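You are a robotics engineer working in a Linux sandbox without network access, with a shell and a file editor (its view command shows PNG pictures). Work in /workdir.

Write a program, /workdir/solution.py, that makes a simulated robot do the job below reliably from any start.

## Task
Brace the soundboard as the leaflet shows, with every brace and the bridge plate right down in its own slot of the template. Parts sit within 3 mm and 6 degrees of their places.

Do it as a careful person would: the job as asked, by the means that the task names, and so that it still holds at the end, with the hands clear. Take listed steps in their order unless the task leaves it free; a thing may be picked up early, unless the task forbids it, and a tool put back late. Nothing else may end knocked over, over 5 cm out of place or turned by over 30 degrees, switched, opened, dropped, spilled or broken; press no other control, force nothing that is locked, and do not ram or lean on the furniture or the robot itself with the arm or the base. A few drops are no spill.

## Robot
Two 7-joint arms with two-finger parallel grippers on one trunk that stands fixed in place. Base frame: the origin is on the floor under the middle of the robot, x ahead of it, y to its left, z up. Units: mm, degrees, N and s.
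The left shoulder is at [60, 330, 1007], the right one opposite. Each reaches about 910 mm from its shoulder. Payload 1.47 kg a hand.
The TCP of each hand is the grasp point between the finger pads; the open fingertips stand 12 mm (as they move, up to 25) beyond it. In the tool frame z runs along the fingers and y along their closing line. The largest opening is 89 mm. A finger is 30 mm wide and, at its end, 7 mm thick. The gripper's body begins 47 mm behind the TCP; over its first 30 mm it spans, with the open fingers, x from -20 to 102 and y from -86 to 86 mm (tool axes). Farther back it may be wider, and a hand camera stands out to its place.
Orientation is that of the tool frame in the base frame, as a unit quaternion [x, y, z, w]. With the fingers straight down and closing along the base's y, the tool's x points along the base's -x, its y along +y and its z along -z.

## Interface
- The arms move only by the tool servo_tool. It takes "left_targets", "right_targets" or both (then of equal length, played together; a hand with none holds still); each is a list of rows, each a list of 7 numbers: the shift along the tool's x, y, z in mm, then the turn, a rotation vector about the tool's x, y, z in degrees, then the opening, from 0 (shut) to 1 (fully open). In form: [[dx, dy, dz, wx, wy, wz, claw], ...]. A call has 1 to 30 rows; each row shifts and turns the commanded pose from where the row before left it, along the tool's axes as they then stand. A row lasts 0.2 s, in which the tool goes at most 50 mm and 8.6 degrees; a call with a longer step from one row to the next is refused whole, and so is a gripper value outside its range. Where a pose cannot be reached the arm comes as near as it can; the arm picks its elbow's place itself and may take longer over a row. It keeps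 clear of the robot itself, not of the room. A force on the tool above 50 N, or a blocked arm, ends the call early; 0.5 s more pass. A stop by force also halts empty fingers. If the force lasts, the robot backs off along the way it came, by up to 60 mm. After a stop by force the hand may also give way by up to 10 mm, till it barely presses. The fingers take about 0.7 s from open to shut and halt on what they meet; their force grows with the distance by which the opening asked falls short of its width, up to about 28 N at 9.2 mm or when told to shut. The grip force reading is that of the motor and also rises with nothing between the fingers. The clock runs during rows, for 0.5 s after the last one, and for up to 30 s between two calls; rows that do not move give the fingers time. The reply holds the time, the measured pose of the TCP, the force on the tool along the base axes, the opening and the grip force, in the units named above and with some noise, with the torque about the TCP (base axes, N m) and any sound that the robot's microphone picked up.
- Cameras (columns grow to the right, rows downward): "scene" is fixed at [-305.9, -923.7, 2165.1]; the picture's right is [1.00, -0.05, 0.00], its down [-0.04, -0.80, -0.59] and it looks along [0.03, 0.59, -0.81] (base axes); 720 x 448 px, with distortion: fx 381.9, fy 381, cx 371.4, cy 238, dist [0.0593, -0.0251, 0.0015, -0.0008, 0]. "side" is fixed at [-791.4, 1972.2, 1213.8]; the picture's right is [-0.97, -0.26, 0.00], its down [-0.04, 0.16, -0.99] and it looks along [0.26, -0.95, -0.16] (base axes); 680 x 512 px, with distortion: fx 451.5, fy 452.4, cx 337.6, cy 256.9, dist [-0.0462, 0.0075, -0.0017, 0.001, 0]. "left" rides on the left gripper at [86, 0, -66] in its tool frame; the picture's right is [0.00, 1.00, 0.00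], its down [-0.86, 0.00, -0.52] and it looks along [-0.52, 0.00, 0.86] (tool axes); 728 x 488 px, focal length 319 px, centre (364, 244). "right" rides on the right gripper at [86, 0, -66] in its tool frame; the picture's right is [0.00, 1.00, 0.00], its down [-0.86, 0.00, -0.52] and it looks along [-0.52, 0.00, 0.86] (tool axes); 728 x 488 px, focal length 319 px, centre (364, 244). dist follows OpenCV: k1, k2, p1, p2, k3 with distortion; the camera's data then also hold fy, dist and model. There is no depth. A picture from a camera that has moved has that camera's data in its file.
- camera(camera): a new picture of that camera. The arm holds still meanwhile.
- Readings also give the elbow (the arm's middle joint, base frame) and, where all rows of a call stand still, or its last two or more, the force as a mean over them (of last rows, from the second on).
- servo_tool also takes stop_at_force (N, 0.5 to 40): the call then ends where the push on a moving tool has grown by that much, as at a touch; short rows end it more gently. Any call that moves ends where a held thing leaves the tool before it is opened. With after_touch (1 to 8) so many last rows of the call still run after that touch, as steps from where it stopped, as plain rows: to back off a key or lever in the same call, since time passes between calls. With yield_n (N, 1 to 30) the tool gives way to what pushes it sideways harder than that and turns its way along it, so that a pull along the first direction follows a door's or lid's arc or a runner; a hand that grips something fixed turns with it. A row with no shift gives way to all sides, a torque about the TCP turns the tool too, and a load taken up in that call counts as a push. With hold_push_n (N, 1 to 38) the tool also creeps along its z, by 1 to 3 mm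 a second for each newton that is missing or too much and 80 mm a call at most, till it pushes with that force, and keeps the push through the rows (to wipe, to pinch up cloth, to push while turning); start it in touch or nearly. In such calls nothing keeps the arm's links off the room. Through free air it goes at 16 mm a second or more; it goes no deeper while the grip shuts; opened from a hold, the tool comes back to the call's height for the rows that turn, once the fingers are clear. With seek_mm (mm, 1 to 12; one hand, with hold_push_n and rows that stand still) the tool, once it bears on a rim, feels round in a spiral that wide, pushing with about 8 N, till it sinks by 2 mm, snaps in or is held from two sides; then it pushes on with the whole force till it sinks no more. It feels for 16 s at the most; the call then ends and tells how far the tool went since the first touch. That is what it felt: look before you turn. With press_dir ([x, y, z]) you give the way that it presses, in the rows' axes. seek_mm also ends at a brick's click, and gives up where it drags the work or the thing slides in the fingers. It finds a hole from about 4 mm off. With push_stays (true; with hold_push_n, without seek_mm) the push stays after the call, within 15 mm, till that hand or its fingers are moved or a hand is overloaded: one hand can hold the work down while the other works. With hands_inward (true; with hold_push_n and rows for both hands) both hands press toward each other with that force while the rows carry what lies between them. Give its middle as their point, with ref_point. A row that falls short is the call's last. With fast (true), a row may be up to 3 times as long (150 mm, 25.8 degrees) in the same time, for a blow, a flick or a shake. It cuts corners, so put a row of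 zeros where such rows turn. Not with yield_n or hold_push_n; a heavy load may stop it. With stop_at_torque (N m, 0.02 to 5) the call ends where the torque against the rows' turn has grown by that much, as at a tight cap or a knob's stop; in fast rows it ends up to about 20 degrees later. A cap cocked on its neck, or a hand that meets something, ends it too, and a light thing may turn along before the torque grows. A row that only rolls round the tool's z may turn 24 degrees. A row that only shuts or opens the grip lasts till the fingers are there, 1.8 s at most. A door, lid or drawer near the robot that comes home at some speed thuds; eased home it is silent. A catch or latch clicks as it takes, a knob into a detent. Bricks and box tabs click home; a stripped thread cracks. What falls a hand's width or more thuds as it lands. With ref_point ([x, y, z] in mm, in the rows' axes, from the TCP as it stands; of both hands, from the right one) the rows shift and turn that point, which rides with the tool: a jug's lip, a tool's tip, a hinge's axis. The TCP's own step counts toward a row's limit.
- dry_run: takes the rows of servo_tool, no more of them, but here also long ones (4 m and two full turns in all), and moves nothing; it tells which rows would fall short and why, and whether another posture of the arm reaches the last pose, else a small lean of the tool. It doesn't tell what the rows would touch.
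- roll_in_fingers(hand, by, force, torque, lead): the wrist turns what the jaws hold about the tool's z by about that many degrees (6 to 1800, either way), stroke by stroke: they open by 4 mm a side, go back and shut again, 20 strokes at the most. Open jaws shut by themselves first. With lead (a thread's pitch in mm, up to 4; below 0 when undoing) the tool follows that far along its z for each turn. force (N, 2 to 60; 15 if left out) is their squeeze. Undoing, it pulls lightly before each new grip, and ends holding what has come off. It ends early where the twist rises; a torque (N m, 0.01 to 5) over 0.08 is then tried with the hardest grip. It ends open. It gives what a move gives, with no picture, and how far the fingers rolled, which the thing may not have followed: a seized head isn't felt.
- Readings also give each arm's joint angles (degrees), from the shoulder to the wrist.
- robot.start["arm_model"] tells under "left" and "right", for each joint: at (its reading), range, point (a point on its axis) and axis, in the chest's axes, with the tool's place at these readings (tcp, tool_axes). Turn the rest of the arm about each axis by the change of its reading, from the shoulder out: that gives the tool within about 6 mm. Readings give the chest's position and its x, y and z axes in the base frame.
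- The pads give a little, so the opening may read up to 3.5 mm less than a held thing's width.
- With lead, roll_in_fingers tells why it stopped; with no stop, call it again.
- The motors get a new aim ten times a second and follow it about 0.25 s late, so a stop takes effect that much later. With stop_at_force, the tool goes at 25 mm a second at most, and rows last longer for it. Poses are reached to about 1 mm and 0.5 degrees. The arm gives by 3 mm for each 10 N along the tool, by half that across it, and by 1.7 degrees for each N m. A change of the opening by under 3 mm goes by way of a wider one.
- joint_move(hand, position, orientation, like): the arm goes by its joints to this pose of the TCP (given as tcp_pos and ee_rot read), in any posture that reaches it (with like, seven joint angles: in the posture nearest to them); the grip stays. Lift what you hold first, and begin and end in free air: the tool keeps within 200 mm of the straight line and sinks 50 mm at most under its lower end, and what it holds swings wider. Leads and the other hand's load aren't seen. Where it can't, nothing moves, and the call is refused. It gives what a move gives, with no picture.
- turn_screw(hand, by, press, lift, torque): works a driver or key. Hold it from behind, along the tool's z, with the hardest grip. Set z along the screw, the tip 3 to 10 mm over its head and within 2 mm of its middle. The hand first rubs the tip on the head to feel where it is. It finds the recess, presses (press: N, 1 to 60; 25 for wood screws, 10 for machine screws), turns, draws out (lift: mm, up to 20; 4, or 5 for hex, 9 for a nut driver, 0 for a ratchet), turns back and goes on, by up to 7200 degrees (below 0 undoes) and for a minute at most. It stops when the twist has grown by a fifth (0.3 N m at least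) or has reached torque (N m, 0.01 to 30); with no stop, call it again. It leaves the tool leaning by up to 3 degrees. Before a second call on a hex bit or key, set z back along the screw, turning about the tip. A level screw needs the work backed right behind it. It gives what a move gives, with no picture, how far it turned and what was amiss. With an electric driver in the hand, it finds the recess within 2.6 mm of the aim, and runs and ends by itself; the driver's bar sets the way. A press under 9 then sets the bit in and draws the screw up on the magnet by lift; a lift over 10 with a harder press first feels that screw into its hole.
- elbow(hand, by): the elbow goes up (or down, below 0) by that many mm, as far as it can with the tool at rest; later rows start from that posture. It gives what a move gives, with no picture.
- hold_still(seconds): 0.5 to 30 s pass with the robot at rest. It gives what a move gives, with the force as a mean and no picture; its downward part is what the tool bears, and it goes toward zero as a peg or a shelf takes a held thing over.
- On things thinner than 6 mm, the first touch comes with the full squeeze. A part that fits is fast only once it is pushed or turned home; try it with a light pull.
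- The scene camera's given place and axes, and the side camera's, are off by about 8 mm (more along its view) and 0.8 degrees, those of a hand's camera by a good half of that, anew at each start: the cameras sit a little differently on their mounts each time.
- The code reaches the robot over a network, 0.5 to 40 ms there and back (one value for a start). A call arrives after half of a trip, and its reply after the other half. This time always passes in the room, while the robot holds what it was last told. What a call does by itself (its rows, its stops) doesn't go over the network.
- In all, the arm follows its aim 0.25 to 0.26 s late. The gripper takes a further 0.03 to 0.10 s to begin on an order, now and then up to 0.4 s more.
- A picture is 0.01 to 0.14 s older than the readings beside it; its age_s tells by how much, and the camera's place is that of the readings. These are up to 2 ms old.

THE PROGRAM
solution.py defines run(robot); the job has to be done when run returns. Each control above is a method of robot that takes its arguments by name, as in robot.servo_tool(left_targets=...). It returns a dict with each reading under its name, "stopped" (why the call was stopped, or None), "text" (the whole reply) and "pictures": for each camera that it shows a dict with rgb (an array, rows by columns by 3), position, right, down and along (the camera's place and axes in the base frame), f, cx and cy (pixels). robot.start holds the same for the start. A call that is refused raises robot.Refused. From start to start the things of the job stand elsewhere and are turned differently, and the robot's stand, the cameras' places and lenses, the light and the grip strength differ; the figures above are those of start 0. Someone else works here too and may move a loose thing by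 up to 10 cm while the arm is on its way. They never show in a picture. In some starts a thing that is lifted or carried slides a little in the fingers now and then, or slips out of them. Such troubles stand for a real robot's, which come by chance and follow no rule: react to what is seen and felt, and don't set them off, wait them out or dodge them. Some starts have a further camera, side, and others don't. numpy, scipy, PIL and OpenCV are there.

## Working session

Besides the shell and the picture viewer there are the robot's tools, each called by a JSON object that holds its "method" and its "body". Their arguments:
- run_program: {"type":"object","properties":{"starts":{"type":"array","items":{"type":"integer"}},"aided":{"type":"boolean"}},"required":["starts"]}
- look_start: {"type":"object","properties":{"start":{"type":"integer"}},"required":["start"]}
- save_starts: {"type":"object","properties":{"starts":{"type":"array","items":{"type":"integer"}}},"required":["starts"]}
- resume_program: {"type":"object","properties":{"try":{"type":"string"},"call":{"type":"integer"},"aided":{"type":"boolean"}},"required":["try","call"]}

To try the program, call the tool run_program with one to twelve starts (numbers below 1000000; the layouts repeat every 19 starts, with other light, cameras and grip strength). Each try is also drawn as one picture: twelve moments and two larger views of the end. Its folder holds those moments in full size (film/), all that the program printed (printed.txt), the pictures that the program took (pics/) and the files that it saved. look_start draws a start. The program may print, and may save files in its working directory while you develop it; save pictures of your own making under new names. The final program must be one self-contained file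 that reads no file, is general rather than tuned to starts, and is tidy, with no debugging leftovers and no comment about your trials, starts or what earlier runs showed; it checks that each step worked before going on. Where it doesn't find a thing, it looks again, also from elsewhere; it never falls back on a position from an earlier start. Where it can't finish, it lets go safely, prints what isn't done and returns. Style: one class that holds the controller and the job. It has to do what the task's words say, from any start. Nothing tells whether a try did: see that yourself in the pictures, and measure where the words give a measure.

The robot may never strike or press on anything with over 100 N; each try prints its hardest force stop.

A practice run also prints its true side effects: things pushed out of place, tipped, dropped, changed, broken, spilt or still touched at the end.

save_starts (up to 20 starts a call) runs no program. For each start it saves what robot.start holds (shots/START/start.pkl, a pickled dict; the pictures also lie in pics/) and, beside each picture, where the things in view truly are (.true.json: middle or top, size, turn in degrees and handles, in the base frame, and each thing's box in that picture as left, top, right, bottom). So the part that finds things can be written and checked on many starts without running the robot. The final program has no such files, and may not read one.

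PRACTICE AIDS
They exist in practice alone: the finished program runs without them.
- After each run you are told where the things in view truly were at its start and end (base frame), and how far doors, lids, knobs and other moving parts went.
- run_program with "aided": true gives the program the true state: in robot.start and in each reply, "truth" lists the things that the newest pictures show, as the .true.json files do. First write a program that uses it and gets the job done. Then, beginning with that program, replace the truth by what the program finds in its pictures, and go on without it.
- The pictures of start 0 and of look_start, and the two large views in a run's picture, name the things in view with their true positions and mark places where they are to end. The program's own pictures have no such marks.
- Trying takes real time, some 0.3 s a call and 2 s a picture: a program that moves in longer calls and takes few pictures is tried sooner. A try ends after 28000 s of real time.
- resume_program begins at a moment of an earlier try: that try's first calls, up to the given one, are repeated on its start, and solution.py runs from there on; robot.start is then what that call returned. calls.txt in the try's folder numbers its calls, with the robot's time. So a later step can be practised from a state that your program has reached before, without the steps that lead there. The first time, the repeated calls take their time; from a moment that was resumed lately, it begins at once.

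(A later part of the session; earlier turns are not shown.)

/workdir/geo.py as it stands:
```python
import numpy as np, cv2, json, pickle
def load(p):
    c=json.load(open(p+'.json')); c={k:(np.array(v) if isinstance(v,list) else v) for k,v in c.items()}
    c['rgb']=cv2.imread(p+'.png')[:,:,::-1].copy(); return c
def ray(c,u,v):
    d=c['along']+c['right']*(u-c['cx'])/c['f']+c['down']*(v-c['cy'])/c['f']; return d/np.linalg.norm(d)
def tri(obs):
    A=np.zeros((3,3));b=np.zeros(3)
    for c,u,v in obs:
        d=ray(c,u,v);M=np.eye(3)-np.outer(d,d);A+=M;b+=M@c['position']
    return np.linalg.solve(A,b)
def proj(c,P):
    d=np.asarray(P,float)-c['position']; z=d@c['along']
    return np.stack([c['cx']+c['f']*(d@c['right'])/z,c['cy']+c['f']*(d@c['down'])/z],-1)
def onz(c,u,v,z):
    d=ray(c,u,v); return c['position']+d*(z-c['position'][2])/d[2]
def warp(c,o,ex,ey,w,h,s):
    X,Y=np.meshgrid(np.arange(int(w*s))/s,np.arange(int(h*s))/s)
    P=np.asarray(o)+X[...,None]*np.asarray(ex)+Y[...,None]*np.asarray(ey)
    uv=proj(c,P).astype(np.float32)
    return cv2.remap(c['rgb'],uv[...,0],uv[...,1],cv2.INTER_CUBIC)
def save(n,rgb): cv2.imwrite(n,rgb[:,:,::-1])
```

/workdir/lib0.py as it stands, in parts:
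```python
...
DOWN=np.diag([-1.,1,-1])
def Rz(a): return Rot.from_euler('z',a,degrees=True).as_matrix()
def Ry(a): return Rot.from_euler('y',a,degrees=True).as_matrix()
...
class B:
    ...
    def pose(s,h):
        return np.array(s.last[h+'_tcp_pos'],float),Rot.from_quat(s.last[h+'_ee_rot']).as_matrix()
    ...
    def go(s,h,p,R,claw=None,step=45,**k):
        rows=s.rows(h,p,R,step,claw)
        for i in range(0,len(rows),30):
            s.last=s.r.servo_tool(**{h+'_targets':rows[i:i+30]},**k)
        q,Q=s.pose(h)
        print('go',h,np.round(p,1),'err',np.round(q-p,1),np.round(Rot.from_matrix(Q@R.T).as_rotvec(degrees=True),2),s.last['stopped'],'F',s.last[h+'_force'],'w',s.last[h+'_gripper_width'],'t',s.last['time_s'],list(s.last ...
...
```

View /workdir/v/a.png

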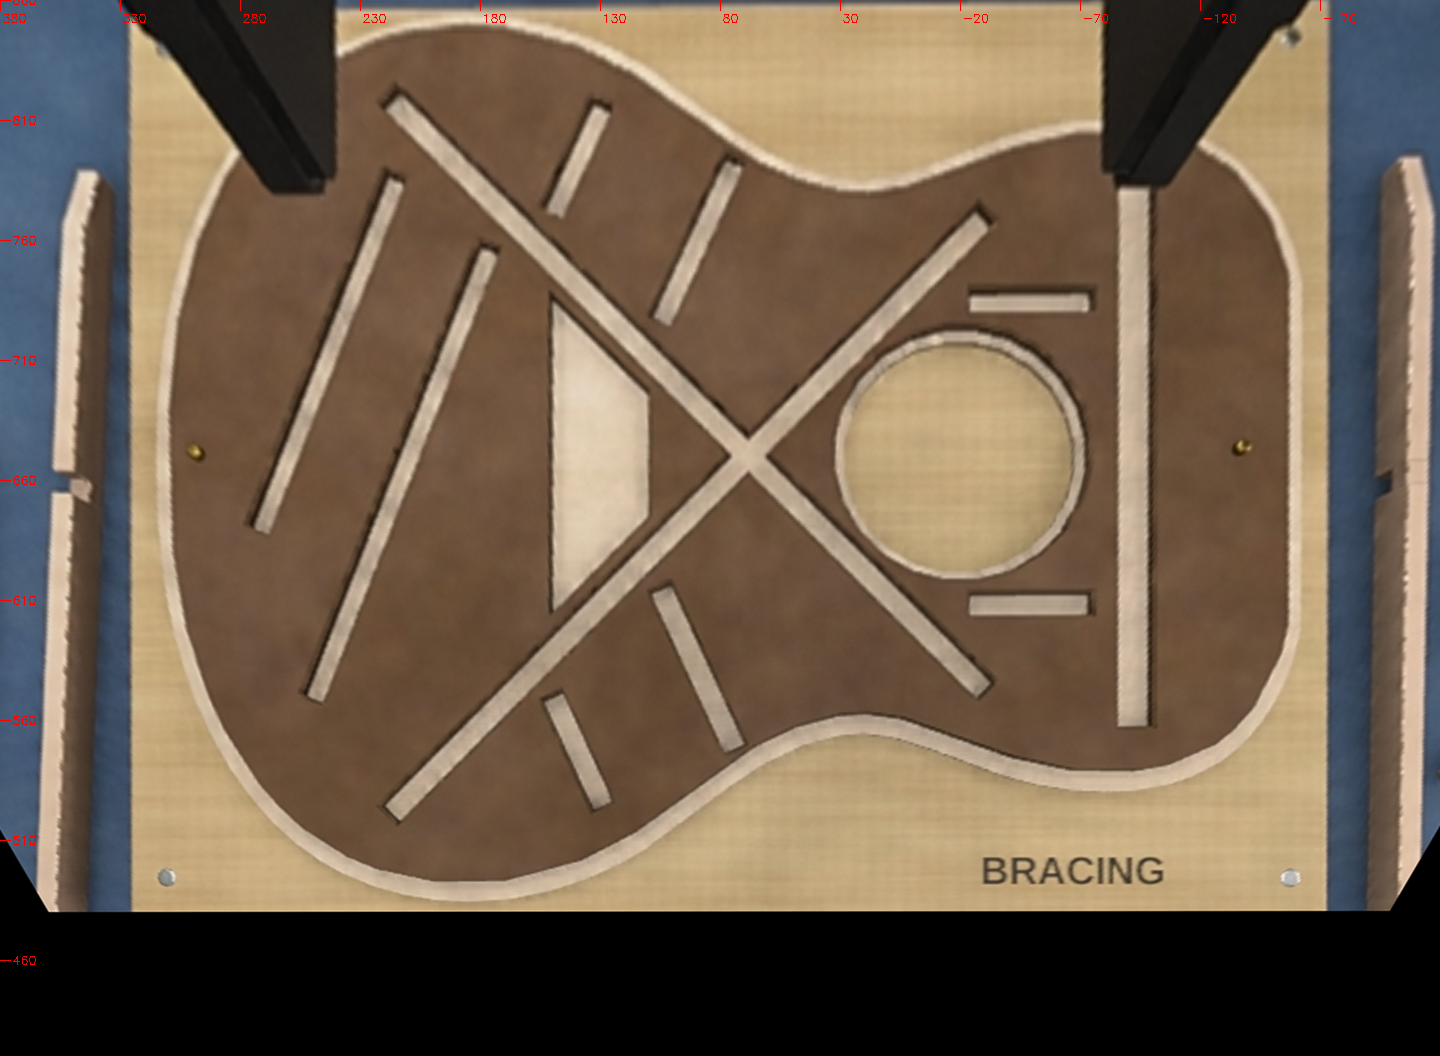

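```bash
cd /workdir; cat > ba0.py <<'EOF'
import pickle, numpy as np, cv2
from scipy.optimize import least_squares
from scipy.ndimage import map_coordinates, gaussian_filter
from scipy.spatial.transform import Rotation as Rot
from geo import *; from mont import *
np.set_printoptions(precision=2,suppress=True,linewidth=160)
L=pickle.load(open('runs/003_start0/log.pkl','rb'))
px=lambda u,v:np.array([(455-v)/2.4,(748-u)/2.4])
raw={'notched':((392,812),(985,215),10.5),'bridging':((392,97),(985,690),10.5),'wide':((1134,185),(1134,726),14.5),'long':((490,250),(314,698),9.5),'short':((396,177),(261,530),9.5),
'ff':((733,162),(662,322),9.5),'fn':((662,590),(735,748),9.5),'s1':((602,105),(554,214),9.5),'s2':((553,697),(602,805),9.5),'s3':((970,301),(1090,301),9.5),'s4':((970,604),(1090,604),9.5)}
names=list(raw)
G=[]
for n,(a,b,w) in raw.items():
    a,b=px(*a),px(*b); d=b-a; G+=[*(a+b)/2,np.degrees(np.arctan2(d[1],d[0])),np.linalg.norm(d)+2,w]
for p in [(552,298),(552,612),(649,516),(649,395)]: G+=list(px(*p))
nG=len(G)
x0=np.array(G+[2.5,0.]+[0]*6+[670.4,68.3,761,0]+[0]*6+[670.4,68.3,761,0],float)
def polys(x):
    out=[]
    for i in range(11):
        cx,cy,a,l,w=x[5*i:5*i+5];a=np.radians(a);u=np.array([np.cos(a),np.sin(a)]);v=np.array([-u[1],u[0]]);c=np.array([cx,cy])
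        out.append([c-u*l/2-v*w/2,c+u*l/2-v*w/2,c+u*l/2+v*w/2,c-u*l/2+v*w/2])
    out.append(x[55:63].reshape(4,2))
    return np.array(out)
def camera(x,e,extra=None):
    o=nG+2+(0 if e['h']=='left' else 10); c=e['cam']
    R=np.stack([c['right'],c['down'],c['along']],1); u,_,vt=np.linalg.svd(R);R=u@vt
    he=x[o:o+6]+(0 if extra is None else extra)
    p=c['position']+R@he[:3]; R=R@Rot.from_rotvec(he[3:],degrees=True).as_matrix()
    T=Rot.from_euler('z',x[o+9],degrees=True).as_matrix()
    return T.T@(p-x[o+6:o+9]),T.T@R,c['f']
def pts(x,e,idx,t,extra=None):
    P=polys(x);A=P[idx//4,idx%4];B=P[idx//4,(idx+1)%4]
    p,R,f=camera(x,e,extra)
    d=(B-A)/np.linalg.norm(B-A,axis=1)[:,None]; nout=np.stack([d[:,1],-d[:,0]],1)
    Q=A+(B-A)*t[:,None]
    s=((p[:2]-Q)*nout).sum(1)
    z=np.where(s>0,x[nG],0.)
    def pr(Q):
        C=(np.c_[Q,z]-p)@R; return np.array([364,244])+f*C[:,:2]/C[:,2:],C[:,2]
    uv,dep=pr(Q);uv2,_=pr(Q+d);uv3,_=pr(Q+nout)
    tg=uv2-uv;tg/=np.linalg.norm(tg,axis=1)[:,None];n=np.stack([tg[:,1],-tg[:,0]],1);sc=((uv3-uv)*n).sum(1);n*=np.sign(sc)[:,None]
    return uv,n,dep,s/p[2],np.abs(sc)
def samples(x):
    P=polys(x);I=[];T=[]
    for k in range(48):
        A=P[k//4,k%4];B=P[k//4,(k+1)%4];l=np.linalg.norm(B-A)
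        for s in (np.arange(4,l-4,4.) if l>20 else [l/2-1.5,l/2,l/2+1.5]):
            q=A+(B-A)*s/l
            if k<8 and np.linalg.norm(q)<16: continue
            I.append(k);T.append(s/l)
    return np.array(I),np.array(T)
for e in L:
    g=e['cam']['rgb'].astype(np.float32);e['g']=gaussian_filter(g.mean(2),0.6)
    m=((g.max(2)-g.min(2)<16)&(g.max(2)<85)).astype(np.uint8);m[:255]=0
    m=cv2.morphologyEx(m,cv2.MORPH_OPEN,np.ones((7,7)));e['m']=cv2.dilate(m,np.ones((17,17)))
def measure(x,e,rng):
    I,T=samples(x);uv,n,dep,sl,sc=pts(x,e,I,T)
    ok=(dep>20)&(uv[:,0]>8)&(uv[:,0]<720)&(uv[:,1]>8)&(uv[:,1]<455)&(sl<0.9)&(np.abs(sl)<1.2)
    I,T,uv,n=I[ok],T[ok],uv[ok],n[ok]
    ok=e['m'][uv[:,1].astype(int),uv[:,0].astype(int)]==0;I,T,uv,n=I[ok],T[ok],uv[ok],n[ok]
    if len(I)<10: return None
    s=np.arange(-rng,rng+.01,.25);tg=np.stack([-n[:,1],n[:,0]],1)
    pr=0
    for k in (-1,0,1):
        q=uv[:,None]+n[:,None]*s[None,:,None]+k*tg[:,None]
        pr=pr+map_coordinates(e['g'],[q[...,1],q[...,0]],order=3 if rng<4 else 1)/3
    g=-(pr[:,4:]-pr[:,:-4]);s2=s[2:-2];k=g.argmax(1);ok=(k>0)&(k<g.shape[1]-1)&(g.max(1)>8);k=np.clip(k,1,g.shape[1]-2);r=np.arange(len(k))
    a,b,c=g[r,k-1],g[r,k],g[r,k+1];off=s2[k]+.25*.5*(a-c)/np.minimum(a-2*b+c,-1e-6)
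    return I[ok],T[ok],(uv+n*off[:,None])[ok],n[ok]
def res1(x,e,m,extra=None):
    uv=pts(x,e,m[0],m[1],extra)[0];return ((m[2]-uv)*m[3]).sum(1)-x[nG+1]
if __name__=='__main__':
    x=x0.copy()
    for it,(rng,free,views) in enumerate([(8,'c',[0,1,24,25]),(8,'c',[0,1,2,3,4,5,6,24,25,26]),(10,'c',None),(8,'c',None),(5,'a',None),(3,'a',None),(3,'a',None)]):
        M=[(e,measure(x,e,rng)) for i,e in enumerate(L) if views is None or i in views];M=[(e,m) for e,m in M if m is not None and len(m[0])>60]
        fr=np.arange(nG+2,len(x)) if free=='c' else np.arange(len(x))
        def F(y):
            z=x.copy();z[fr]=y;P=polys(z)
            gauge=[(z[0]+z[5])*100,(z[2]+z[7])*100,(z[1]+z[0]*np.tan(np.radians(-z[2])))*100]
            return np.concatenate([res1(z,e,m) for e,m in M]+[(z-x0)[nG+2:]*np.array([.3]*3+[3]*3+[.05,.05,.1,.1]+[.3]*3+[3]*3+[.05,.05,.1,.1])*(5 if it<2 else .5),np.array(gauge)*(free=='a')])
        r=least_squares(F,x[fr],loss='soft_l1',f_scale=.3,max_nfev=12);x[fr]=r.x
        print(it,len(r.fun),np.median(np.abs(r.fun)),x[nG:])
    for i,n in enumerate(names): print(n,x[5*i:5*i+5])
    print(x[55:63])
    np.save('ba0.npy',x)
    for i,e in enumerate(L):
        m=measure(x,e,3)
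        if m is None or len(m[0])<60: continue
        r0=res1(x,e,m);r=least_squares(lambda y:res1(x,e,m,y),np.zeros(6),loss='soft_l1',f_scale=.3)
        print(i,len(r0),round(np.median(np.abs(r0)),3),round(np.median(np.abs(r.fun)),3),r.x)
EOF
time python3 ba0.py
```

```text
0 2771 0.47669351573629093 [  2.5    0.    -0.15   1.22  -0.62   0.31   0.02   0.4  669.5   68.97 759.02  -0.37  -0.46   1.75   0.38  -0.01  -0.36  -0.24 667.82  70.16 760.72   0.2 ]
1 5652 0.678766918003844 [  2.5    0.    -2.02  -0.21  -0.31   0.32   0.66   0.25 669.49  70.99 756.82   0.03  -0.03   0.06  -0.04   0.24  -0.36   0.   665.24  71.13 758.98  -0.11]
2 15317 0.6990722036133166 [  2.5    0.    -1.28   3.02  -7.15   0.23   0.56   0.35 669.06  71.2  764.39  -0.13  -2.69   4.04  -2.26   0.13  -0.05  -0.07 667.69  70.13 763.61   0.1 ]
3 15453 0.695066788892001 [  2.5    0.    -1.28   2.96  -7.17   0.21   0.57   0.33 669.07  71.21 764.4   -0.11  -2.81   4.23  -2.13   0.15  -0.03  -0.11 667.7   70.12 763.63   0.14]
4 15226 0.16029852181657714 [  3.23   0.11  -0.96   2.46  -8.88   0.16   0.5    0.24 669.89  70.87 762.42  -0.42  -3.94   3.21  -3.43   0.06   0.14   0.1  669.07  71.24 760.93  -0.35]
5 15559 0.14299166667086216 [  3.26   0.14  -0.95   2.51  -8.93   0.17   0.5    0.24 669.3   71.26 762.38  -0.49  -3.95   3.14  -3.4    0.05   0.13   0.12 668.5   71.62 760.81  -0.45]
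6 15667 0.14337677287984452 [  3.26   0.14  -0.95   2.51  -8.93   0.17   0.5    0.24 669.31  71.28 762.39  -0.5   -3.95   3.14  -3.39   0.05   0.14   0.12 668.51  71.63 760.81  -0.45]
notched [-25.46  25.03 -44.46 356.44   9.96]
bridging [  25.46   24.17 -134.46  353.      9.99]
wide [   0.9  -163.96  180.55  227.82   13.91]
long [ -7.83 146.72 159.04 206.06   8.99]
short [ 42.75 178.83 159.16 160.95   9.01]
ff [ 91.32  21.5  155.69  74.91   8.96]
fn [ -89.87   19.76 -154.63   74.94    8.95]
s1 [125.89  72.85 155.67  50.85   8.97]
s2 [-125.53   70.51 -154.67   50.93    8.92]
s3 [  66.1  -119.23  -89.49   50.83    8.88]
s4 [ -61.99 -120.53  -89.42   50.91    8.89]
[ 67.28  83.25 -66.93  82.01 -25.73  41.45  26.72  41.87]
0 891 0.111 0.048 [ 0.18 -0.12 -0.25 -0.04 -0.02 -0.02]
1 717 0.165 0.049 [ 0.28 -0.07  0.08 -0.02 -0.02 -0.01]
2 551 0.185 0.044 [ 0.1  -0.07  0.01 -0.02  0.01 -0.02]
3 563 0.087 0.048 [ 0.01 -0.12 -0.09 -0.01  0.   -0.  ]
4 505 0.122 0.05 [ 0.15 -0.01  0.07 -0.02 -0.02 -0.01]
5 301 0.223 0.055 [-0.24  0.02 -0.02 -0.    0.   -0.03]
6 617 0.156 0.063 [ 0.11 -0.   -0.2   0.04 -0.02 -0.03]
7 611 0.148 0.052 [ 0.   -0.08 -0.2   0.01  0.02 -0.01]
8 395 0.139 0.052 [-0.03 -0.03  0.16  0.   -0.04 -0.04]
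9 467 0.093 0.064 [ 0.03  0.07  0.04  0.04 -0.02 -0.01]
10 654 0.134 0.061 [ 0.04 -0.01  0.16  0.04 -0.03 -0.03]
11 637 0.223 0.068 [ 0.08  0.51 -0.01  0.06 -0.03 -0.03]
12 540 0.091 0.077 [ 0.27  0.11 -0.03  0.03 -0.06 -0.  ]
13 522 0.094 0.057 [ 0.48  0.14 -0.08  0.05 -0.09 -0.03]
14 566 0.201 0.058 [-0.22  0.18 -0.05  0.03  0.01  0.01]
15 325 0.307 0.053 [-0.17 -0.03 -0.07 -0.01 -0.02 -0.  ]
20 661 0.147 0.053 [ 0.27  0.42  0.04  0.08 -0.02 -0.01]
21 598 0.212 0.061 [ 0.05 -0.   -0.19 -0.04  0.01 -0.  ]
22 557 0.176 0.055 [ 0.07  0.08  0.37 -0.02 -0.01 -0.01]
23 673 0.134 0.062 [ 0.08 -0.21  0.   -0.03  0.01 -0.01]
24 819 0.14 0.066 [ 0.12  0.24 -0.04  0.   -0.01 -0.  ]
25 531 0.146 0.076 [-0.15  0.06  0.11  0.03  0.01 -0.01]
26 400 0.101 0.067 [0.05 0.13 0.01 0.02 0.01 0.02]
27 384 0.151 0.104 [-0.03  0.39 -0.03  0.08 -0.05  0.01]
33 459 0.13 0.07 [ 0.02  0.3   0.12  0.11 -0.02 -0.02]
34 552 0.162 0.071 [ 0.34  0.23 -0.33  0.07 -0.03 -0.04]
36 593 0.099 0.063 [-0.31  0.21 -0.23  0.04  0.07 -0.  ]
37 555 0.103 0.066 [ 0.05  0.39  0.31  0.06  0.03 -0.03]
real	2m10.354s
user	2m6.324s
sys	0m0.862s
```

```bash
cd /workdir; cat > reach0.py <<'EOF'
from geo import *
import numpy as np
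x=np.load('ba0.npy')
from ba0 import polys,names
P=polys(x)
s=0.5
tp=np.zeros((200,260),np.float32)-.15
for p in P: cv2.fillPoly(tp,[np.int32(np.c_[(260-p[:,1])*s,(200-p[:,0])*s]*16)],1,shift=4)
tp=tp[20:180,20:230]
out={}
for st in range(19):
    c=load(f'shots/{st}/pics/000_left')
    im=warp(c,[1100,600,762],[0,-1,0],[-1,0,0],1200,900,s).astype(np.float32).mean(2)
    im=im-cv2.GaussianBlur(im,(0,0),5)
    r=cv2.matchTemplate(im,tp-cv2.GaussianBlur(tp,(0,0),5),cv2.TM_CCOEFF_NORMED);_,v,_,(u,w)=cv2.minMaxLoc(r)
    X=1100-(w-20)/s-200;Y=600-(u-20)/s-260;out[st]=(X,Y)
    o=''
    for i,n in enumerate(names):
        q=np.array([X,Y])+x[5*i:5*i+2]
        o+=f' {n[:5]} {np.linalg.norm(q-[60,330]):.0f}/{np.linalg.norm(q-[60,-330]):.0f}'
    print(st,round(v,2),X,Y,o)
pickle.dump(out,open('boards.pkl','wb'))
EOF
python3 reach0.py
```

```text
0 0.51 666.0 70.0  notch 626/719 bridg 674/761 wide 740/651 long 609/810 short 654/869 ff 737/815 fn 569/665 s1 755/871 s2 516/672 s3 772/728 s4 664/612
1 0.61 616.0 26.0  notch 599/653 bridg 645/695 wide 727/589 long 570/744 short 612/803 ff 706/749 fn 546/599 s1 720/806 s2 490/606 s3 752/666 s4 651/547
2 0.56 672.0 -30.0  notch 675/671 bridg 721/715 wide 806/628 long 641/751 short 679/811 ff 781/773 fn 623/612 s1 792/827 s2 566/612 s3 830/702 s4 730/579
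3 0.51 622.0 14.0  notch 610/651 bridg 656/693 wide 740/591 long 579/740 short 620/799 ff 717/749 fn 557/596 s1 730/804 s2 501/602 s3 764/667 s4 664/548
4 0.64 620.0 -30.0  notch 631/626 bridg 675/669 wide 768/577 long 592/710 short 629/770 ff 734/726 fn 580/569 s1 744/781 s2 522/571 s3 788/652 s4 692/529
5 0.58 682.0 -76.0  notch 708/659 bridg 752/705 wide 844/629 long 667/733 short 702/793 ff 810/765 fn 658/598 s1 819/816 s2 599/593 s3 866/701 s4 769/576
6 0.46 664.0 -28.0  notch 668/665 bridg 713/709 wide 799/620 long 632/746 short 671/806 ff 772/767 fn 615/607 s1 784/821 s2 558/606 s3 823/695 s4 723/572
7 0.49 616.0 76.0  notch 578/684 bridg 625/723 wide 696/607 long 559/778 short 603/837 ff 688/776 fn 522/631 s1 706/833 s2 468/642 s3 725/685 s4 620/571
8 0.63 564.0 -124.0  notch 643/531 bridg 682/577 wide 798/507 long 584/609 short 612/669 ff 736/637 fn 600/472 s1 736/689 s2 539/469 s3 808/577 s4 725/450
9 0.42 662.0 26.0  notch 640/691 bridg 687/734 wide 763/633 long 615/778 short 657/838 ff 749/789 fn 586/635 s1 764/845 s2 531/639 s3 791/709 s4 687/589
10 0.44 674.0 -76.0  notch 701/651 bridg 745/697 wide 838/621 long 659/727 short 695/787 ff 803/757 fn 651/591 s1 811/809 s2 593/586 s3 859/693 s4 763/568
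11 0.49 668.0 -28.0  notch 671/668 bridg 716/713 wide 802/624 long 636/749 short 675/809 ff 776/771 fn 619/610 s1 787/824 s2 562/610 s3 826/698 s4 726/575
12 0.49 674.0 -132.0  notch 733/629 bridg 775/677 wide 877/616 long 683/697 short 715/757 ff 832/739 fn 686/568 s1 836/788 s2 626/557 s3 895/685 s4 803/557
13 0.49 420.0 -74.0  notch 506/437 bridg 541/477 wide 673/372 long 436/535 short 461/593 ff 592/530 fn 470/386 s1 588/587 s2 408/402 s3 675/448 s4 603/327
14 0.44 666.0 -76.0  notch 694/644 bridg 738/690 wide 833/614 long 652/720 short 687/780 ff 796/750 fn 645/584 s1 804/802 s2 586/580 s3 853/685 s4 757/560
15 0.49 678.0 -86.0  notch 710/651 bridg 753/697 wide 848/624 long 667/725 short 702/784 ff 812/757 fn 660/590 s1 819/809 s2 602/584 s3 869/695 s4 773/570
16 0.48 616.0 20.0  notch 602/650 bridg 648/691 wide 731/587 long 572/740 short 613/799 ff 709/746 fn 549/595 s1 722/802 s2 493/602 s3 756/664 s4 655/545
17 0.56 616.0 -128.0  notch 685/577 bridg 725/624 wide 835/558 long 630/650 short 661/710 ff 781/685 fn 640/516 s1 783/735 s2 579/509 s3 849/628 s4 761/501
18 0.49 620.0 -88.0  notch 663/598 bridg 706/643 wide 808/566 long 615/675 short 648/735 ff 763/703 fn 616/538 s1 768/755 s2 556/535 s3 825/638 s4 733/513
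```

```bash
cd /workdir; cat lib0.py > solution.py; cat >> solution.py <<'EOF'
def run(robot):
    b=B(robot); L='left'
    def show(tag,r):
        b.last=r; p,R=b.pose(L); print(tag,p,np.round(Rot.from_matrix(R@(Rz(180)@DOWN).T).as_rotvec(degrees=True),2),r['left_joint angles'],r['left_force'],r.get('left_mean force'),r['left_gripper_width'],r['time_s'],r['stopped'])
    b.go(L,[550,500,950],Rz(100)@DOWN)
    b.go(L,[740,560,820],Rz(180)@Ry(0)@DOWN)
    for i in range(3): show('hold',robot.hold_still(seconds=0.5))
    for i in range(6): show('zero',robot.servo_tool(left_targets=[[0,0,0,0,0,0,1]]))
    b.go(L,[700,560,820],Rz(180)@DOWN)
    for i in range(3): show('hold',robot.hold_still(seconds=0.5))
    for i in range(6): show('zero',robot.servo_tool(left_targets=[[0,0,0,0,0,0,1]]))
    for i in range(6): show('x+.5',robot.servo_tool(left_targets=[[.5,0,0,0,0,0,1]]))
    for i in range(6): show('x-.5',robot.servo_tool(left_targets=[[-.5,0,0,0,0,0,1]]))
    for i in range(6): show('y+.5',robot.servo_tool(left_targets=[[0,.5,0,0,0,0,1]]))
    for i in range(6): show('y-.5',robot.servo_tool(left_targets=[[0,-.5,0,0,0,0,1]]))
    for i in range(4): show('r+.2',robot.servo_tool(left_targets=[[0,0,0,0,0,.2,1]]))
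    for i in range(4): show('r-.2',robot.servo_tool(left_targets=[[0,0,0,0,0,-.2,1]]))
    for i in range(6): show('z+5',robot.servo_tool(left_targets=[[0,0,5,0,0,0,1]]))
    for c in (0,0.1,0.2,0.3,0.45,0.6,1.0):
        show('claw',robot.servo_tool(left_targets=[[0,0,0,0,0,0,c]]))
        show('touch',robot.servo_tool(left_targets=[[0,0,2,0,0,0,c]]*25,stop_at_force=4))
        if c==0: print(b.last['text'])
        show('hold',robot.hold_still(seconds=0.5))
        show('up',robot.servo_tool(left_targets=[[0,0,-15,0,0,0,c]]))
    b.go(L,[650,400,900],Rz(180)@DOWN)
    for tilt in (0,15,30,40):
        for z in (790,):
            p,R=b.pose(L); R1=Rz(-24)@Ry(-tilt)@Rz(180)@DOWN
            for d in (700,760,820,880):
                p1=np.array([60+d*np.cos(np.radians(-24)),330+d*np.sin(np.radians(-24)),z])
                r=robot.dry_run(left_targets=[list(map(float,R.T@(p1-p)))+list(map(float,Rot.from_matrix(R.T@R1).as_rotvec(degrees=True)))+[1]])
                print(tilt,d,r['text'])
EOF
```

```text
(no output)
```

{"method": "run_program", "body": {"starts": [0]}}

```text
start 0: the program ran to its end; ended at 92 s after 104 calls; force stops 0; side effects: none; picture: runs/004_start0/film.png
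truly, at the start (base frame, mm): notched brace middle [626.0, 371.0, 748.0], turned -2.0 degrees; bridging brace middle [628.0, -217.0, 748.0], turned -1.0 degrees; wide brace middle [578.0, 431.0, 748.0], turned -1.0 degrees; long tone bar middle [590.0, 474.0, 748.0], turned 0.0 degrees; short tone bar middle [503.0, 595.0, 748.0], turned -82.0 degrees; finger brace middle [550.0, -277.0, 748.0], turned -64.0 degrees; stub brace middle [614.0, -262.0, 748.0], turned -6.0 degrees; stub brace middle [700.0, -265.0, 748.0], turned 10.0 degrees; finger brace middle [499.0, -376.0, 748.0], turned -3.0 degrees; stub brace middle [643.0, -349.0, 748.0], turned -16.0 degrees; stub brace middle [772.0, -291.0, 748.0], turned 10.0 degrees; bridge plate middle [661.0, -415.0, 755.0], turned -98.0 degrees
truly, at the end (base frame, mm): notched brace middle [626.0, 371.0, 748.0], turned -2.0 degrees; bridging brace middle [628.0, -217.0, 748.0], turned -1.0 degrees; wide brace middle [578.0, 431.0, 748.0], turned -1.0 degrees; long tone bar middle [590.0, 474.0, 748.0], turned 0.0 degrees; short tone bar middle [503.0, 595.0, 748.0], turned -82.0 degrees; finger brace middle [550.0, -277.0, 748.0], turned -64.0 degrees; stub brace middle [614.0, -262.0, 748.0], turned -6.0 degrees; stub brace middle [700.0, -265.0, 748.0], turned 10.0 degrees; finger brace middle [499.0, -376.0, 748.0], turned -3.0 degrees; stub brace middle [643.0, -349.0, 748.0], turned -16.0 degrees; stub brace middle [772.0, -291.0, 748.0], turned 10.0 degrees; bridge plate middle [661.0, -415.0, 755.0], turned -98.0 degrees
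5 559.8 762.5] [0. 0. 0.] [-1.5, 61.2, -31.8, 64.3, 31.4, 62.5, -33.9] [-0.4, -0.2, -0.4] [-0.12, 0.08, 0.25] 52.9 82.6 None
up [700.5 559.9 777.3] [0. 0. 0.] [-1.4, 59.8, -32.1, 64.3, 30.8, 63.8, -33.6] [0.5, -0.4, 0.9] None 52.9 83.5 None
claw [700.5 559.9 777.3] [0. 0. 0.] [-1.4, 59.8, -32.1, 64.3, 30.8, 63.8, -33.6] [-0.6, -0.2, 0.8] [0.12, 0.27, 0.26] 88.7 84.6 None
touch [700.8 560.5 752.5] [0. 0. 0.] [-2.0, 62.1, -31.0, 64.0, 31.2, 61.6, -33.8] [0.8, 0.0, 0.5] None 88.7 88.2 stopped in row 16 (left hand): the force on the tool changed by as much as was asked; the commanded pose now lies on the row's line, as far along as the tool got
hold [700.8 560.5 752.5] [0. 0. 0.] [-2.0, 62.1, -31.0, 64.0, 31.2, 61.5, -33.8] [-1.0, -0.2, 0.1] [0.2, -0.03, 0.05] 88.7 89.3 None
up [700.7 559.5 767.2] [0. 0. 0.] [-1.7, 60.6, -31.3, 64.4, 30.6, 62.7, -33.6] [-0.8, -0.5, -1.1] None 88.7 90.1 None
go left [650 400 900] err [0.3 0.2 0.1] [0. 0. 0.] None F [-0.2, 0.6, 0.2] w 88.7 t 92.4 []
0 700 every row is in reach
0 760 left hand would fall short: row 1 (row 1: the arm is stretched; short by 60.0 mm and 4.0 degrees; no clear posture reaches the last pose from here; it does with the tool turned by [-12.0, -27.0, 0.0] degrees about the base axes)
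0 820 left hand would fall short: row 1 (row 1: the arm is stretched; short by 148.0 mm and 8.0 degrees; no clear posture reaches the last pose from here)
0 880 left hand would fall short: row 1 (row 1: the arm is stretched; short by 229.0 mm and 12.0 degrees; no clear posture reaches the last pose from here)
15 700 every row is in reach
15 760 every row is in reach
15 820 left hand would fall short: row 1 (row 1: the arm is stretched; short by 61.0 mm and 4.0 degrees; no clear posture reaches the last pose from here; it does with the tool turned by [-12.0, -27.0, 0.0] degrees about the base axes)
15 880 left hand would fall short: row 1 (row 1: the arm is stretched; short by 157.0 mm and 8.0 degrees; no clear posture reaches the last pose from here)
30 700 every row is in reach
30 760 every row is in reach
30 820 every row is in reach
30 880 left hand would fall short: row 1 (row 1: the arm is stretched; short by 75.0 mm and 6.0 degrees; no clear posture reaches the last pose from here)
40 700 every row is in reach
40 760 every row is in reach
40 820 every row is in reach
40 880 left hand would fall short: row 1 (row 1: the arm is stretched; short by 31.0 mm and 3.0 degrees; no clear posture reaches the last pose from here)
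```

```bash
cd /workdir; cut -c1-220 $(ls -d runs/* | tail -1)/printed.txt | head -118
```

```text
go left [550 500 950] err [-0.5 -1.2  0.1] [ 0.09 -0.07 -0.02] None F [0.0, 0.8, 0.0] w 88.9 t 3.9 []
go left [740 560 820] err [0.9 0.5 1.1] [0.   0.23 0.  ] None F [0.1, -0.3, -0.5] w 88.9 t 7.5 []
hold [741.  560.7 821.4] [-0.11  0.11  0.  ] [-10.0, 72.3, -33.0, 30.9, 31.6, 81.6, -26.4] [0.1, -0.1, -0.4] [0.07, 0.06, -0.09] 88.9 8.5 None
hold [741.  560.8 821.3] [-0.11  0.11  0.  ] [-10.0, 72.3, -33.0, 30.9, 31.6, 81.6, -26.4] [-0.4, -0.6, 0.4] [0.18, -0.21, 0.37] 88.9 9.5 None
hold [741.  560.8 821.3] [-0.11  0.11  0.  ] [-10.0, 72.3, -33.0, 30.9, 31.6, 81.6, -26.4] [0.0, -0.8, -0.7] [0.32, 0.19, 0.26] 88.9 10.5 None
zero [740.2 561.  820.8] [0.   0.11 0.  ] [-9.4, 71.5, -33.1, 32.7, 31.7, 80.8, -26.8] [0.0, 0.1, 0.0] [0.09, 0.16, -0.03] 88.9 12.0 None
zero [739.9 561.2 820.2] [0.   0.11 0.  ] [-9.4, 71.6, -33.1, 32.6, 31.7, 80.8, -26.8] [0.3, -0.1, -0.2] [0.09, 0.03, 0.03] 88.9 12.7 None
zero [739.9 561.2 820.2] [0.   0.11 0.  ] [-9.4, 71.6, -33.1, 32.6, 31.7, 80.8, -26.8] [-0.2, 0.5, -0.4] [-0.27, -0.05, 0.06] 88.9 13.4 None
zero [739.9 561.2 820.2] [0.   0.11 0.  ] [-9.4, 71.6, -33.1, 32.7, 31.7, 80.8, -26.8] [0.3, 0.2, -0.3] [-0.17, 0.08, 0.25] 88.9 14.1 None
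zero [739.9 561.2 820.2] [-0.11  0.11  0.  ] [-9.4, 71.6, -33.1, 32.6, 31.7, 80.8, -26.8] [0.2, -0.3, 0.5] [-0.12, -0.28, -0.14] 88.9 14.8 None
zero [739.9 561.2 820.2] [0.   0.11 0.  ] [-9.4, 71.6, -33.1, 32.6, 31.7, 80.8, -26.8] [-0.5, 0.9, 0.4] [-0.05, 0.16, 0.05] 88.9 15.5 None
go left [700 560 820] err [ 0.4  0.1 -0.4] [-0.11  0.    0.  ] None F [0.0, -0.6, 0.5] w 88.9 t 16.3 []
hold [700.3 560.2 819.7] [0.   0.11 0.  ] [-0.2, 57.3, -35.4, 62.7, 31.5, 68.9, -33.7] [0.3, -0.6, 1.2] [0.2, -0.02, -0.21] 88.9 17.4 None
hold [700.3 560.2 819.6] [-0.11  0.11  0.  ] [-0.2, 57.3, -35.4, 62.7, 31.5, 68.9, -33.7] [-0.3, -0.5, 0.1] [-0.11, -0.23, -0.14] 88.9 18.4 None
hold [700.3 560.2 819.6] [-0.11  0.11  0.  ] [-0.2, 57.3, -35.4, 62.7, 31.5, 68.9, -33.7] [-0.3, 1.3, 0.1] [-0.28, -0.23, -0.13] 88.9 19.4 None
zero [700.3 560.2 819.6] [-0.11  0.11  0.  ] [-0.2, 57.3, -35.4, 62.7, 31.5, 68.9, -33.7] [-0.3, -0.2, -0.7] [0.14, -0.23, -0.1] 88.9 20.1 None
zero [700.3 560.2 819.6] [0.   0.11 0.  ] [-0.2, 57.3, -35.4, 62.7, 31.5, 68.9, -33.7] [0.5, -0.2, -0.1] [-0.02, 0.11, 0.02] 88.9 20.8 None
zero [700.3 560.2 819.6] [-0.11  0.11  0.  ] [-0.2, 57.3, -35.4, 62.7, 31.5, 68.9, -33.7] [0.1, -0.3, 0.5] [-0.14, 0.22, -0.21] 88.9 21.5 None
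zero [700.3 560.2 819.6] [-0.11  0.11  0.  ] [-0.2, 57.3, -35.4, 62.7, 31.5, 68.9, -33.7] [-0.6, 0.4, 0.0] [-0.44, 0.23, -0.42] 88.9 22.2 None
zero [700.3 560.2 819.6] [-0.11  0.11  0.  ] [-0.2, 57.3, -35.4, 62.7, 31.5, 68.9, -33.7] [0.5, -0.5, 0.3] [-0.1, -0.13, -0.11] 88.9 22.9 None
zero [700.3 560.2 819.6] [-0.11  0.11  0.  ] [-0.2, 57.3, -35.4, 62.7, 31.5, 68.9, -33.7] [0.2, 0.5, 0.7] [0.39, 0.07, 0.03] 88.9 23.6 None
x+.5 [700.3 560.2 819.6] [-0.11  0.11  0.  ] [-0.2, 57.3, -35.4, 62.7, 31.5, 68.9, -33.7] [-0.8, -0.4, -0.3] None 88.9 24.3 None
x+.5 [701.1 560.1 819.8] [-0.11  0.23  0.  ] [-0.3, 57.6, -35.4, 62.2, 31.5, 69.1, -33.6] [0.1, -0.1, -0.4] None 88.9 25.0 None
x+.5 [701.1 560.  819.9] [-0.11  0.11  0.  ] [-0.3, 57.6, -35.4, 62.3, 31.5, 69.1, -33.6] [-0.5, 1.0, -0.4] None 88.9 25.7 None
x+.5 [702.3 560.  820.1] [0.   0.11 0.  ] [-0.5, 57.8, -35.3, 61.7, 31.5, 69.3, -33.4] [-0.4, -0.3, 0.0] None 88.9 26.4 None
x+.5 [702.3 560.  820. ] [-0.11  0.11  0.  ] [-0.5, 57.8, -35.3, 61.7, 31.5, 69.3, -33.4] [0.2, -0.2, 0.4] None 88.9 27.2 None
x+.5 [703.2 559.9 819.7] [-0.11  0.11  0.  ] [-0.6, 58.1, -35.3, 61.2, 31.5, 69.5, -33.3] [-0.8, 0.5, 0.0] None 88.9 27.9 None
x-.5 [703.3 559.8 819.7] [-0.11  0.11  0.  ] [-0.6, 58.0, -35.3, 61.2, 31.5, 69.5, -33.3] [-0.7, -0.4, 0.0] None 88.9 28.6 None
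x-.5 [702.6 560.  820.1] [0.   0.11 0.  ] [-0.5, 57.8, -35.3, 61.7, 31.5, 69.3, -33.4] [-0.2, -0.5, 0.4] None 88.9 29.3 None
x-.5 [702.5 560.  820. ] [0.   0.11 0.  ] [0.1, 58.1, -36.4, 61.7, 32.5, 69.5, -33.8] [-0.6, -0.2, 0.2] None 88.9 30.0 None
x-.5 [701.  559.7 819.4] [-0.11  0.23  0.  ] [0.2, 57.9, -36.4, 62.2, 32.5, 69.4, -34.0] [-1.3, -0.2, 0.7] None 88.9 30.7 None
x-.5 [701.2 559.7 819.7] [0.   0.11 0.  ] [0.2, 57.9, -36.4, 62.2, 32.5, 69.4, -34.0] [-0.3, 0.0, 0.7] None 88.9 31.4 None
x-.5 [700.1 560.  819.6] [-0.11  0.11  0.  ] [0.3, 57.6, -36.4, 62.7, 32.4, 69.2, -34.1] [0.1, 0.1, 0.1] None 88.9 32.1 None
y+.5 [700.2 560.  819.7] [0.   0.11 0.  ] [0.3, 57.6, -36.4, 62.6, 32.4, 69.2, -34.1] [0.0, 0.3, -0.1] None 88.9 32.8 None
y+.5 [700.2 558.8 819.8] [0.   0.11 0.  ] [0.5, 57.5, -36.4, 62.8, 32.4, 69.1, -34.0] [-1.0, 0.5, 0.1] None 88.9 33.5 None
y+.5 [700.2 558.8 819.7] [0.   0.11 0.  ] [0.4, 57.5, -36.4, 62.8, 32.4, 69.1, -34.0] [0.6, 0.9, 0.1] None 88.9 34.2 None
y+.5 [700.3 557.8 819.8] [0.   0.11 0.  ] [0.6, 57.4, -36.4, 63.0, 32.4, 69.0, -34.0] [-0.2, 0.3, -0.1] None 88.9 34.9 None
y+.5 [700.2 557.8 819.7] [-0.11  0.11  0.  ] [0.6, 57.4, -36.4, 63.0, 32.4, 69.0, -34.0] [-0.5, -0.7, -0.4] None 88.9 35.6 None
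y+.5 [700.2 556.9 819.7] [0.   0.11 0.  ] [0.7, 57.3, -36.4, 63.2, 32.4, 68.9, -33.9] [0.3, 0.6, 0.2] None 88.9 36.3 None
y-.5 [699.9 558.  819.8] [-0.11  0.23  0.  ] [0.6, 57.4, -36.4, 63.1, 32.4, 69.0, -34.0] [-0.2, -0.1, -0.3] None 88.9 37.0 None
y-.5 [700.  557.9 819.8] [0.   0.11 0.  ] [0.6, 57.4, -36.4, 63.0, 32.4, 69.0, -34.0] [0.2, -0.2, 0.0] None 88.9 37.8 None
y-.5 [700.  557.9 819.9] [-0.11  0.11  0.  ] [0.6, 57.4, -36.4, 63.0, 32.4, 69.0, -34.0] [0.1, -0.5, 0.6] None 88.9 38.5 None
y-.5 [700.1 559.1 819.5] [-0.11  0.23  0.  ] [0.4, 57.5, -36.4, 62.9, 32.4, 69.1, -34.0] [0.8, 0.0, -0.7] None 88.9 39.2 None
y-.5 [700.1 559.1 819.6] [0.   0.11 0.  ] [0.4, 57.5, -36.4, 62.9, 32.4, 69.1, -34.0] [0.0, 0.7, 0.3] None 88.9 39.9 None
y-.5 [700.2 559.9 819.5] [-0.11  0.23  0.  ] [0.3, 57.6, -36.3, 62.7, 32.4, 69.2, -34.0] [-0.6, -0.1, -1.0] None 88.9 40.6 None
r+.2 [700.3 559.9 819.6] [0.   0.11 0.  ] [0.3, 57.6, -36.4, 62.7, 32.4, 69.2, -34.0] [0.2, -0.8, -1.0] None 88.9 41.3 None
r+.2 [700.2 559.9 819.5] [-0.11  0.11 -0.46] [0.2, 57.6, -36.3, 62.7, 32.3, 69.1, -34.5] [0.0, 0.0, 0.4] None 88.9 42.0 None
r+.2 [700.3 559.8 819.6] [-0.11  0.11 -0.46] [0.2, 57.6, -36.3, 62.7, 32.3, 69.1, -34.5] [0.5, -0.1, 0.0] None 88.9 42.7 None
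r+.2 [700.2 559.8 819.5] [-0.11  0.23 -1.03] [0.2, 57.6, -36.2, 62.7, 32.2, 69.1, -35.0] [0.4, -0.1, 0.4] None 88.9 43.4 None
r-.2 [700.3 559.9 819.7] [-0.11  0.11 -0.46] [0.2, 57.5, -36.2, 62.7, 32.3, 69.1, -34.5] [0.5, 0.3, 0.5] None 88.9 44.1 None
r-.2 [700.2 559.9 819.5] [-0.11  0.23 -0.46] [0.2, 57.6, -36.2, 62.7, 32.3, 69.1, -34.5] [0.2, 0.3, -0.5] None 88.9 44.8 None
r-.2 [700.2 559.9 819.6] [-0.11  0.11 -0.46] [0.2, 57.6, -36.2, 62.7, 32.3, 69.1, -34.5] [-0.4, -0.8, 0.2] None 88.9 45.5 None
r-.2 [700.2 559.9 819.6] [-0.11  0.11  0.  ] [0.3, 57.6, -36.3, 62.7, 32.3, 69.1, -34.0] [0.1, 0.0, -0.1] None 88.9 46.2 None
z+5 [700.5 560.  814.9] [-0.11  0.23  0.  ] [0.1, 58.0, -36.1, 62.7, 32.4, 68.7, -34.1] [-1.0, -0.1, -0.6] None 88.9 47.0 None
z+5 [700.9 559.3 809.9] [-0.11  0.11  0.  ] [0.2, 58.3, -35.9, 62.9, 32.5, 68.2, -34.0] [0.1, 0.4, -0.4] None 88.9 47.6 None
z+5 [700.8 559.4 805. ] [-0.11  0.23  0.  ] [0.1, 58.7, -35.7, 63.0, 32.6, 67.7, -34.1] [0.0, -0.1, 1.2] None 88.9 48.4 None
z+5 [701.  559.2 800.1] [-0.11  0.11  0.  ] [0.1, 59.0, -35.5, 63.2, 32.7, 67.1, -34.2] [-0.1, 0.2, 0.4] None 88.9 49.1 None
z+5 [701.1 559.5 794.9] [-0.11  0.11  0.  ] [0.0, 59.5, -35.3, 63.2, 32.8, 66.6, -34.2] [-0.1, -0.6, 0.8] None 88.9 49.8 None
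z+5 [700.3 559.9 789. ] [-0.11  0.23  0.  ] [0.0, 59.8, -35.1, 63.7, 33.0, 66.0, -34.4] [-0.5, -0.7, 0.6] None 88.9 50.5 None
claw [700.3 559.7 789.5] [-0.11  0.23  0.  ] [0.0, 59.7, -35.0, 63.7, 32.9, 66.0, -34.4] [-0.2, 0.2, 0.9] [0.07, 0.24, -0.04] 0.3 51.8 None
touch [700.8 560.5 764.5] [-0.11  0.23  0.  ] [-0.7, 61.9, -33.9, 63.6, 33.3, 63.7, -34.6] [0.3, -0.9, 0.6] None 0.3 55.4 stopped in row 16 (left hand): the force on the tool changed by as much as was asked; the commande
time_s: 55.4
left_tcp_pos: [700.8, 560.5, 764.5]
left_ee_rot: [1.0, 0.0, -0.002, 0.001]
left_force: [0.3, -0.9, 0.6]
left_ft_torque: [0.06, -0.02, 0.0]
left_gripper_width: 0.3
left_grasp_force: 22.7
left_joint angles: [-0.7, 61.9, -33.9, 63.6, 33.3, 63.7, -34.6]
left_elbow: [342.4, 363.2, 1108.0]
right_tcp_pos: [374.0, -116.1, 1079.3]
right_ee_rot: [0.0, 1.0, 0.0, 0.0]
right_force: [-0.8, 0.4, -0.5]
right_ft_torque: [0.03, -0.01, 0.0]
right_gripper_width: 89.0
right_grasp_force: 0.0
right_joint angles: [61.5, -21.0, -22.2, 117.7, -7.9, 82.0, -138.3]
right_elbow: [48.0, -390.7, 1298.7]
left joints allow a turn about the tool's z of: [160.0, -220.0]
chest position: [0.1, 0.0, 1007.1]
chest axes: [[1.0, 0.0, 0.0], [0.0, 1.0, 0.0], [0.0, 0.0, 1.0]]
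stopped in row 16 (left hand): the force on the tool changed by as much as was asked; the commanded pose now lies on the row's line, as far along as the tool got
hold [700.8 560.5 764.5] [-0.11  0.23  0.  ] [-0.6, 61.9, -33.9, 63.6, 33.3, 63.7, -34.6] [0.6, 0.2, 0.1] [-0.05, 0.2, 0.13] 0.3 56.4 None
up [699.9 559.8 779.3] [0. 0. 0.] [-0.2, 60.1, -34.2, 64.4, 32.7, 64.4, -34.5] [0.2, 0.0, 0.7] None 0.3 57.2 None
claw [700.2 559.6 779.5] [ 0.    0.   -0.11] [-0.2, 60.1, -34.2, 64.4, 32.7, 64.4, -34.5] [0.3, -0.6, 0.2] [-0.26, 0.24, 0.34] 8.1 58.1 None
touch [700.8 560.1 765. ] [ 0.    0.   -0.11] [-0.6, 61.4, -33.5, 64.3, 33.0, 63.1, -34.6] [-0.9, -0.3, 0.2] None 8.1 60.5 stopped in row 9 (left hand): the force on the tool changed by as much as was asked; the commande
hold [700.8 560.1 765. ] [ 0.    0.   -0.11] [-0.6, 61.4, -33.5, 64.3, 33.0, 63.1, -34.6] [-0.3, -1.0, 0.0] [0.06, -0.31, 0.29] 8.1 61.5 None
up [699.8 560.  779.8] [ 0.    0.   -0.11] [-0.4, 59.9, -33.8, 64.5, 32.3, 64.3, -34.4] [0.8, 0.2, -0.3] None 8.1 62.4 None
claw [699.8 560.  779.8] [ 0.    0.   -0.11] [-0.4, 59.9, -33.8, 64.5, 32.3, 64.3, -34.4] [-0.3, -0.2, 1.3] [-0.01, -0.17, 0.24] 17.8 63.3 None
touch [700.7 559.9 765.3] [ 0.    0.   -0.11] [-0.9, 61.4, -33.1, 64.1, 32.5, 63.1, -34.4] [-0.2, -0.1, 0.5] None 17.8 65.7 stopped in row 10 (left hand): the force on the tool changed by as much as was asked; the comman
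hold [700.7 560.1 765.3] [ 0.    0.   -0.11] [-0.9, 61.4, -33.1, 64.1, 32.6, 63.1, -34.4] [-0.1, 0.5, -0.1] [0.25, -0.38, 0.68] 17.8 66.8 None
up [700.4 559.8 780. ] [ 0.    0.   -0.11] [-0.7, 59.9, -33.4, 64.3, 32.0, 64.3, -34.2] [0.4, -0.5, 0.3] None 17.8 67.6 None
claw [700.4 559.9 780. ] [ 0.    0.   -0.11] [-0.7, 59.9, -33.4, 64.3, 32.0, 64.3, -34.2] [0.4, -1.2, -0.3] [0.05, -0.1, 0.03] 26.9 68.5 None
touch [700.6 559.7 764.9] [ 0.    0.   -0.11] [-1.0, 61.2, -32.7, 64.3, 32.1, 62.9, -34.2] [0.6, 0.6, -0.4] None 26.9 71.1 stopped in row 10 (left hand): the force on the tool changed by as much as was asked; the command
hold [700.6 559.7 764.9] [ 0.    0.   -0.11] [-1.0, 61.2, -32.7, 64.4, 32.2, 62.9, -34.2] [0.4, 0.5, -0.1] [-0.04, 0.17, 0.12] 26.9 72.1 None
up [700.9 559.4 778.9] [0. 0. 0.] [-0.9, 60.0, -33.0, 64.1, 31.6, 64.2, -33.9] [-0.3, -0.1, -0.3] None 26.9 72.8 None
claw [701.  559.5 779.1] [0. 0. 0.] [-0.9, 60.0, -33.0, 64.0, 31.6, 64.2, -33.9] [0.2, -0.7, -0.4] [0.11, 0.16, -0.09] 40.3 73.7 None
touch [700.8 560.3 764. ] [0. 0. 0.] [-1.3, 61.2, -32.3, 64.2, 31.8, 62.7, -34.1] [0.5, -0.3, 1.1] None 40.3 76.4 stopped in row 11 (left hand): the force on the tool changed by as much as was asked; the commanded pose n
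hold [700.8 560.5 764.1] [0. 0. 0.] [-1.3, 61.2, -32.3, 64.2, 31.8, 62.7, -34.1] [-0.1, -0.6, -0.5] [0.09, -0.06, 0.24] 40.3 77.4 None
up [700.  559.8 777.5] [0.   0.11 0.  ] [-1.1, 59.8, -32.5, 64.5, 31.2, 63.9, -33.8] [-0.5, 0.3, -0.2] None 40.3 78.2 None
claw [700.1 559.5 778.8] [0. 0. 0.] [-1.1, 59.7, -32.6, 64.5, 31.1, 64.0, -33.8] [-0.4, 0.6, 0.6] [0.2, -0.1, 0.13] 52.9 79.0 None
touch [700.5 559.8 762.5] [0. 0. 0.] [-1.5, 61.2, -31.8, 64.3, 31.4, 62.5, -33.9] [0.2, 0.2, -0.1] None 52.9 81.6 stopped in row 10 (left hand): the force on the tool changed by as much as was asked; the commanded pose n
hold [700.5 559.8 762.5] [0. 0. 0.] [-1.5, 61.2, -31.8, 64.3, 31.4, 62.5, -33.9] [-0.4, -0.2, -0.4] [-0.12, 0.08, 0.25] 52.9 82.6 None
up [700.5 559.9 777.3] [0. 0. 0.] [-1.4, 59.8, -32.1, 64.3, 30.8, 63.8, -33.6] [0.5, -0.4, 0.9] None 52.9 83.5 None
claw [700.5 559.9 777.3] [0. 0. 0.] [-1.4, 59.8, -32.1, 64.3, 30.8, 63.8, -33.6] [-0.6, -0.2, 0.8] [0.12, 0.27, 0.26] 88.7 84.6 None
touch [700.8 560.5 752.5] [0. 0. 0.] [-2.0, 62.1, -31.0, 64.0, 31.2, 61.6, -33.8] [0.8, 0.0, 0.5] None 88.7 88.2 stopped in row 16 (left hand): the force on the tool changed by as much as was asked; the commanded pose no
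hold [700.8 560.5 752.5] [0. 0. 0.] [-2.0, 62.1, -31.0, 64.0, 31.2, 61.5, -33.8] [-1.0, -0.2, 0.1] [0.2, -0.03, 0.05] 88.7 89.3 None
up [700.7 559.5 767.2] [0. 0. 0.] [-1.7, 60.6, -31.3, 64.4, 30.6, 62.7, -33.6] [-0.8, -0.5, -1.1] None 88.7 90.1 None
go left [650 400 900] err [0.3 0.2 0.1] [0. 0. 0.] None F [-0.2, 0.6, 0.2] w 88.7 t 92.4 []
0 700 every row is in reach
0 760 left hand would fall short: row 1 (row 1: the arm is stretched; short by 60.0 mm and 4.0 degrees; no clear posture reaches the last pose from here; it does with the tool turned by [-12.0, -27.0, 0.0] degrees about 
0 820 left hand would fall short: row 1 (row 1: the arm is stretched; short by 148.0 mm and 8.0 degrees; no clear posture reaches the last pose from here)
0 880 left hand would fall short: row 1 (row 1: the arm is stretched; short by 229.0 mm and 12.0 degrees; no clear posture reaches the last pose from here)
15 700 every row is in reach
15 760 every row is in reach
15 820 left hand would fall short: row 1 (row 1: the arm is stretched; short by 61.0 mm and 4.0 degrees; no clear posture reaches the last pose from here; it does with the tool turned by [-12.0, -27.0, 0.0] degrees about
15 880 left hand would fall short: row 1 (row 1: the arm is stretched; short by 157.0 mm and 8.0 degrees; no clear posture reaches the last pose from here)
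30 700 every row is in reach
```

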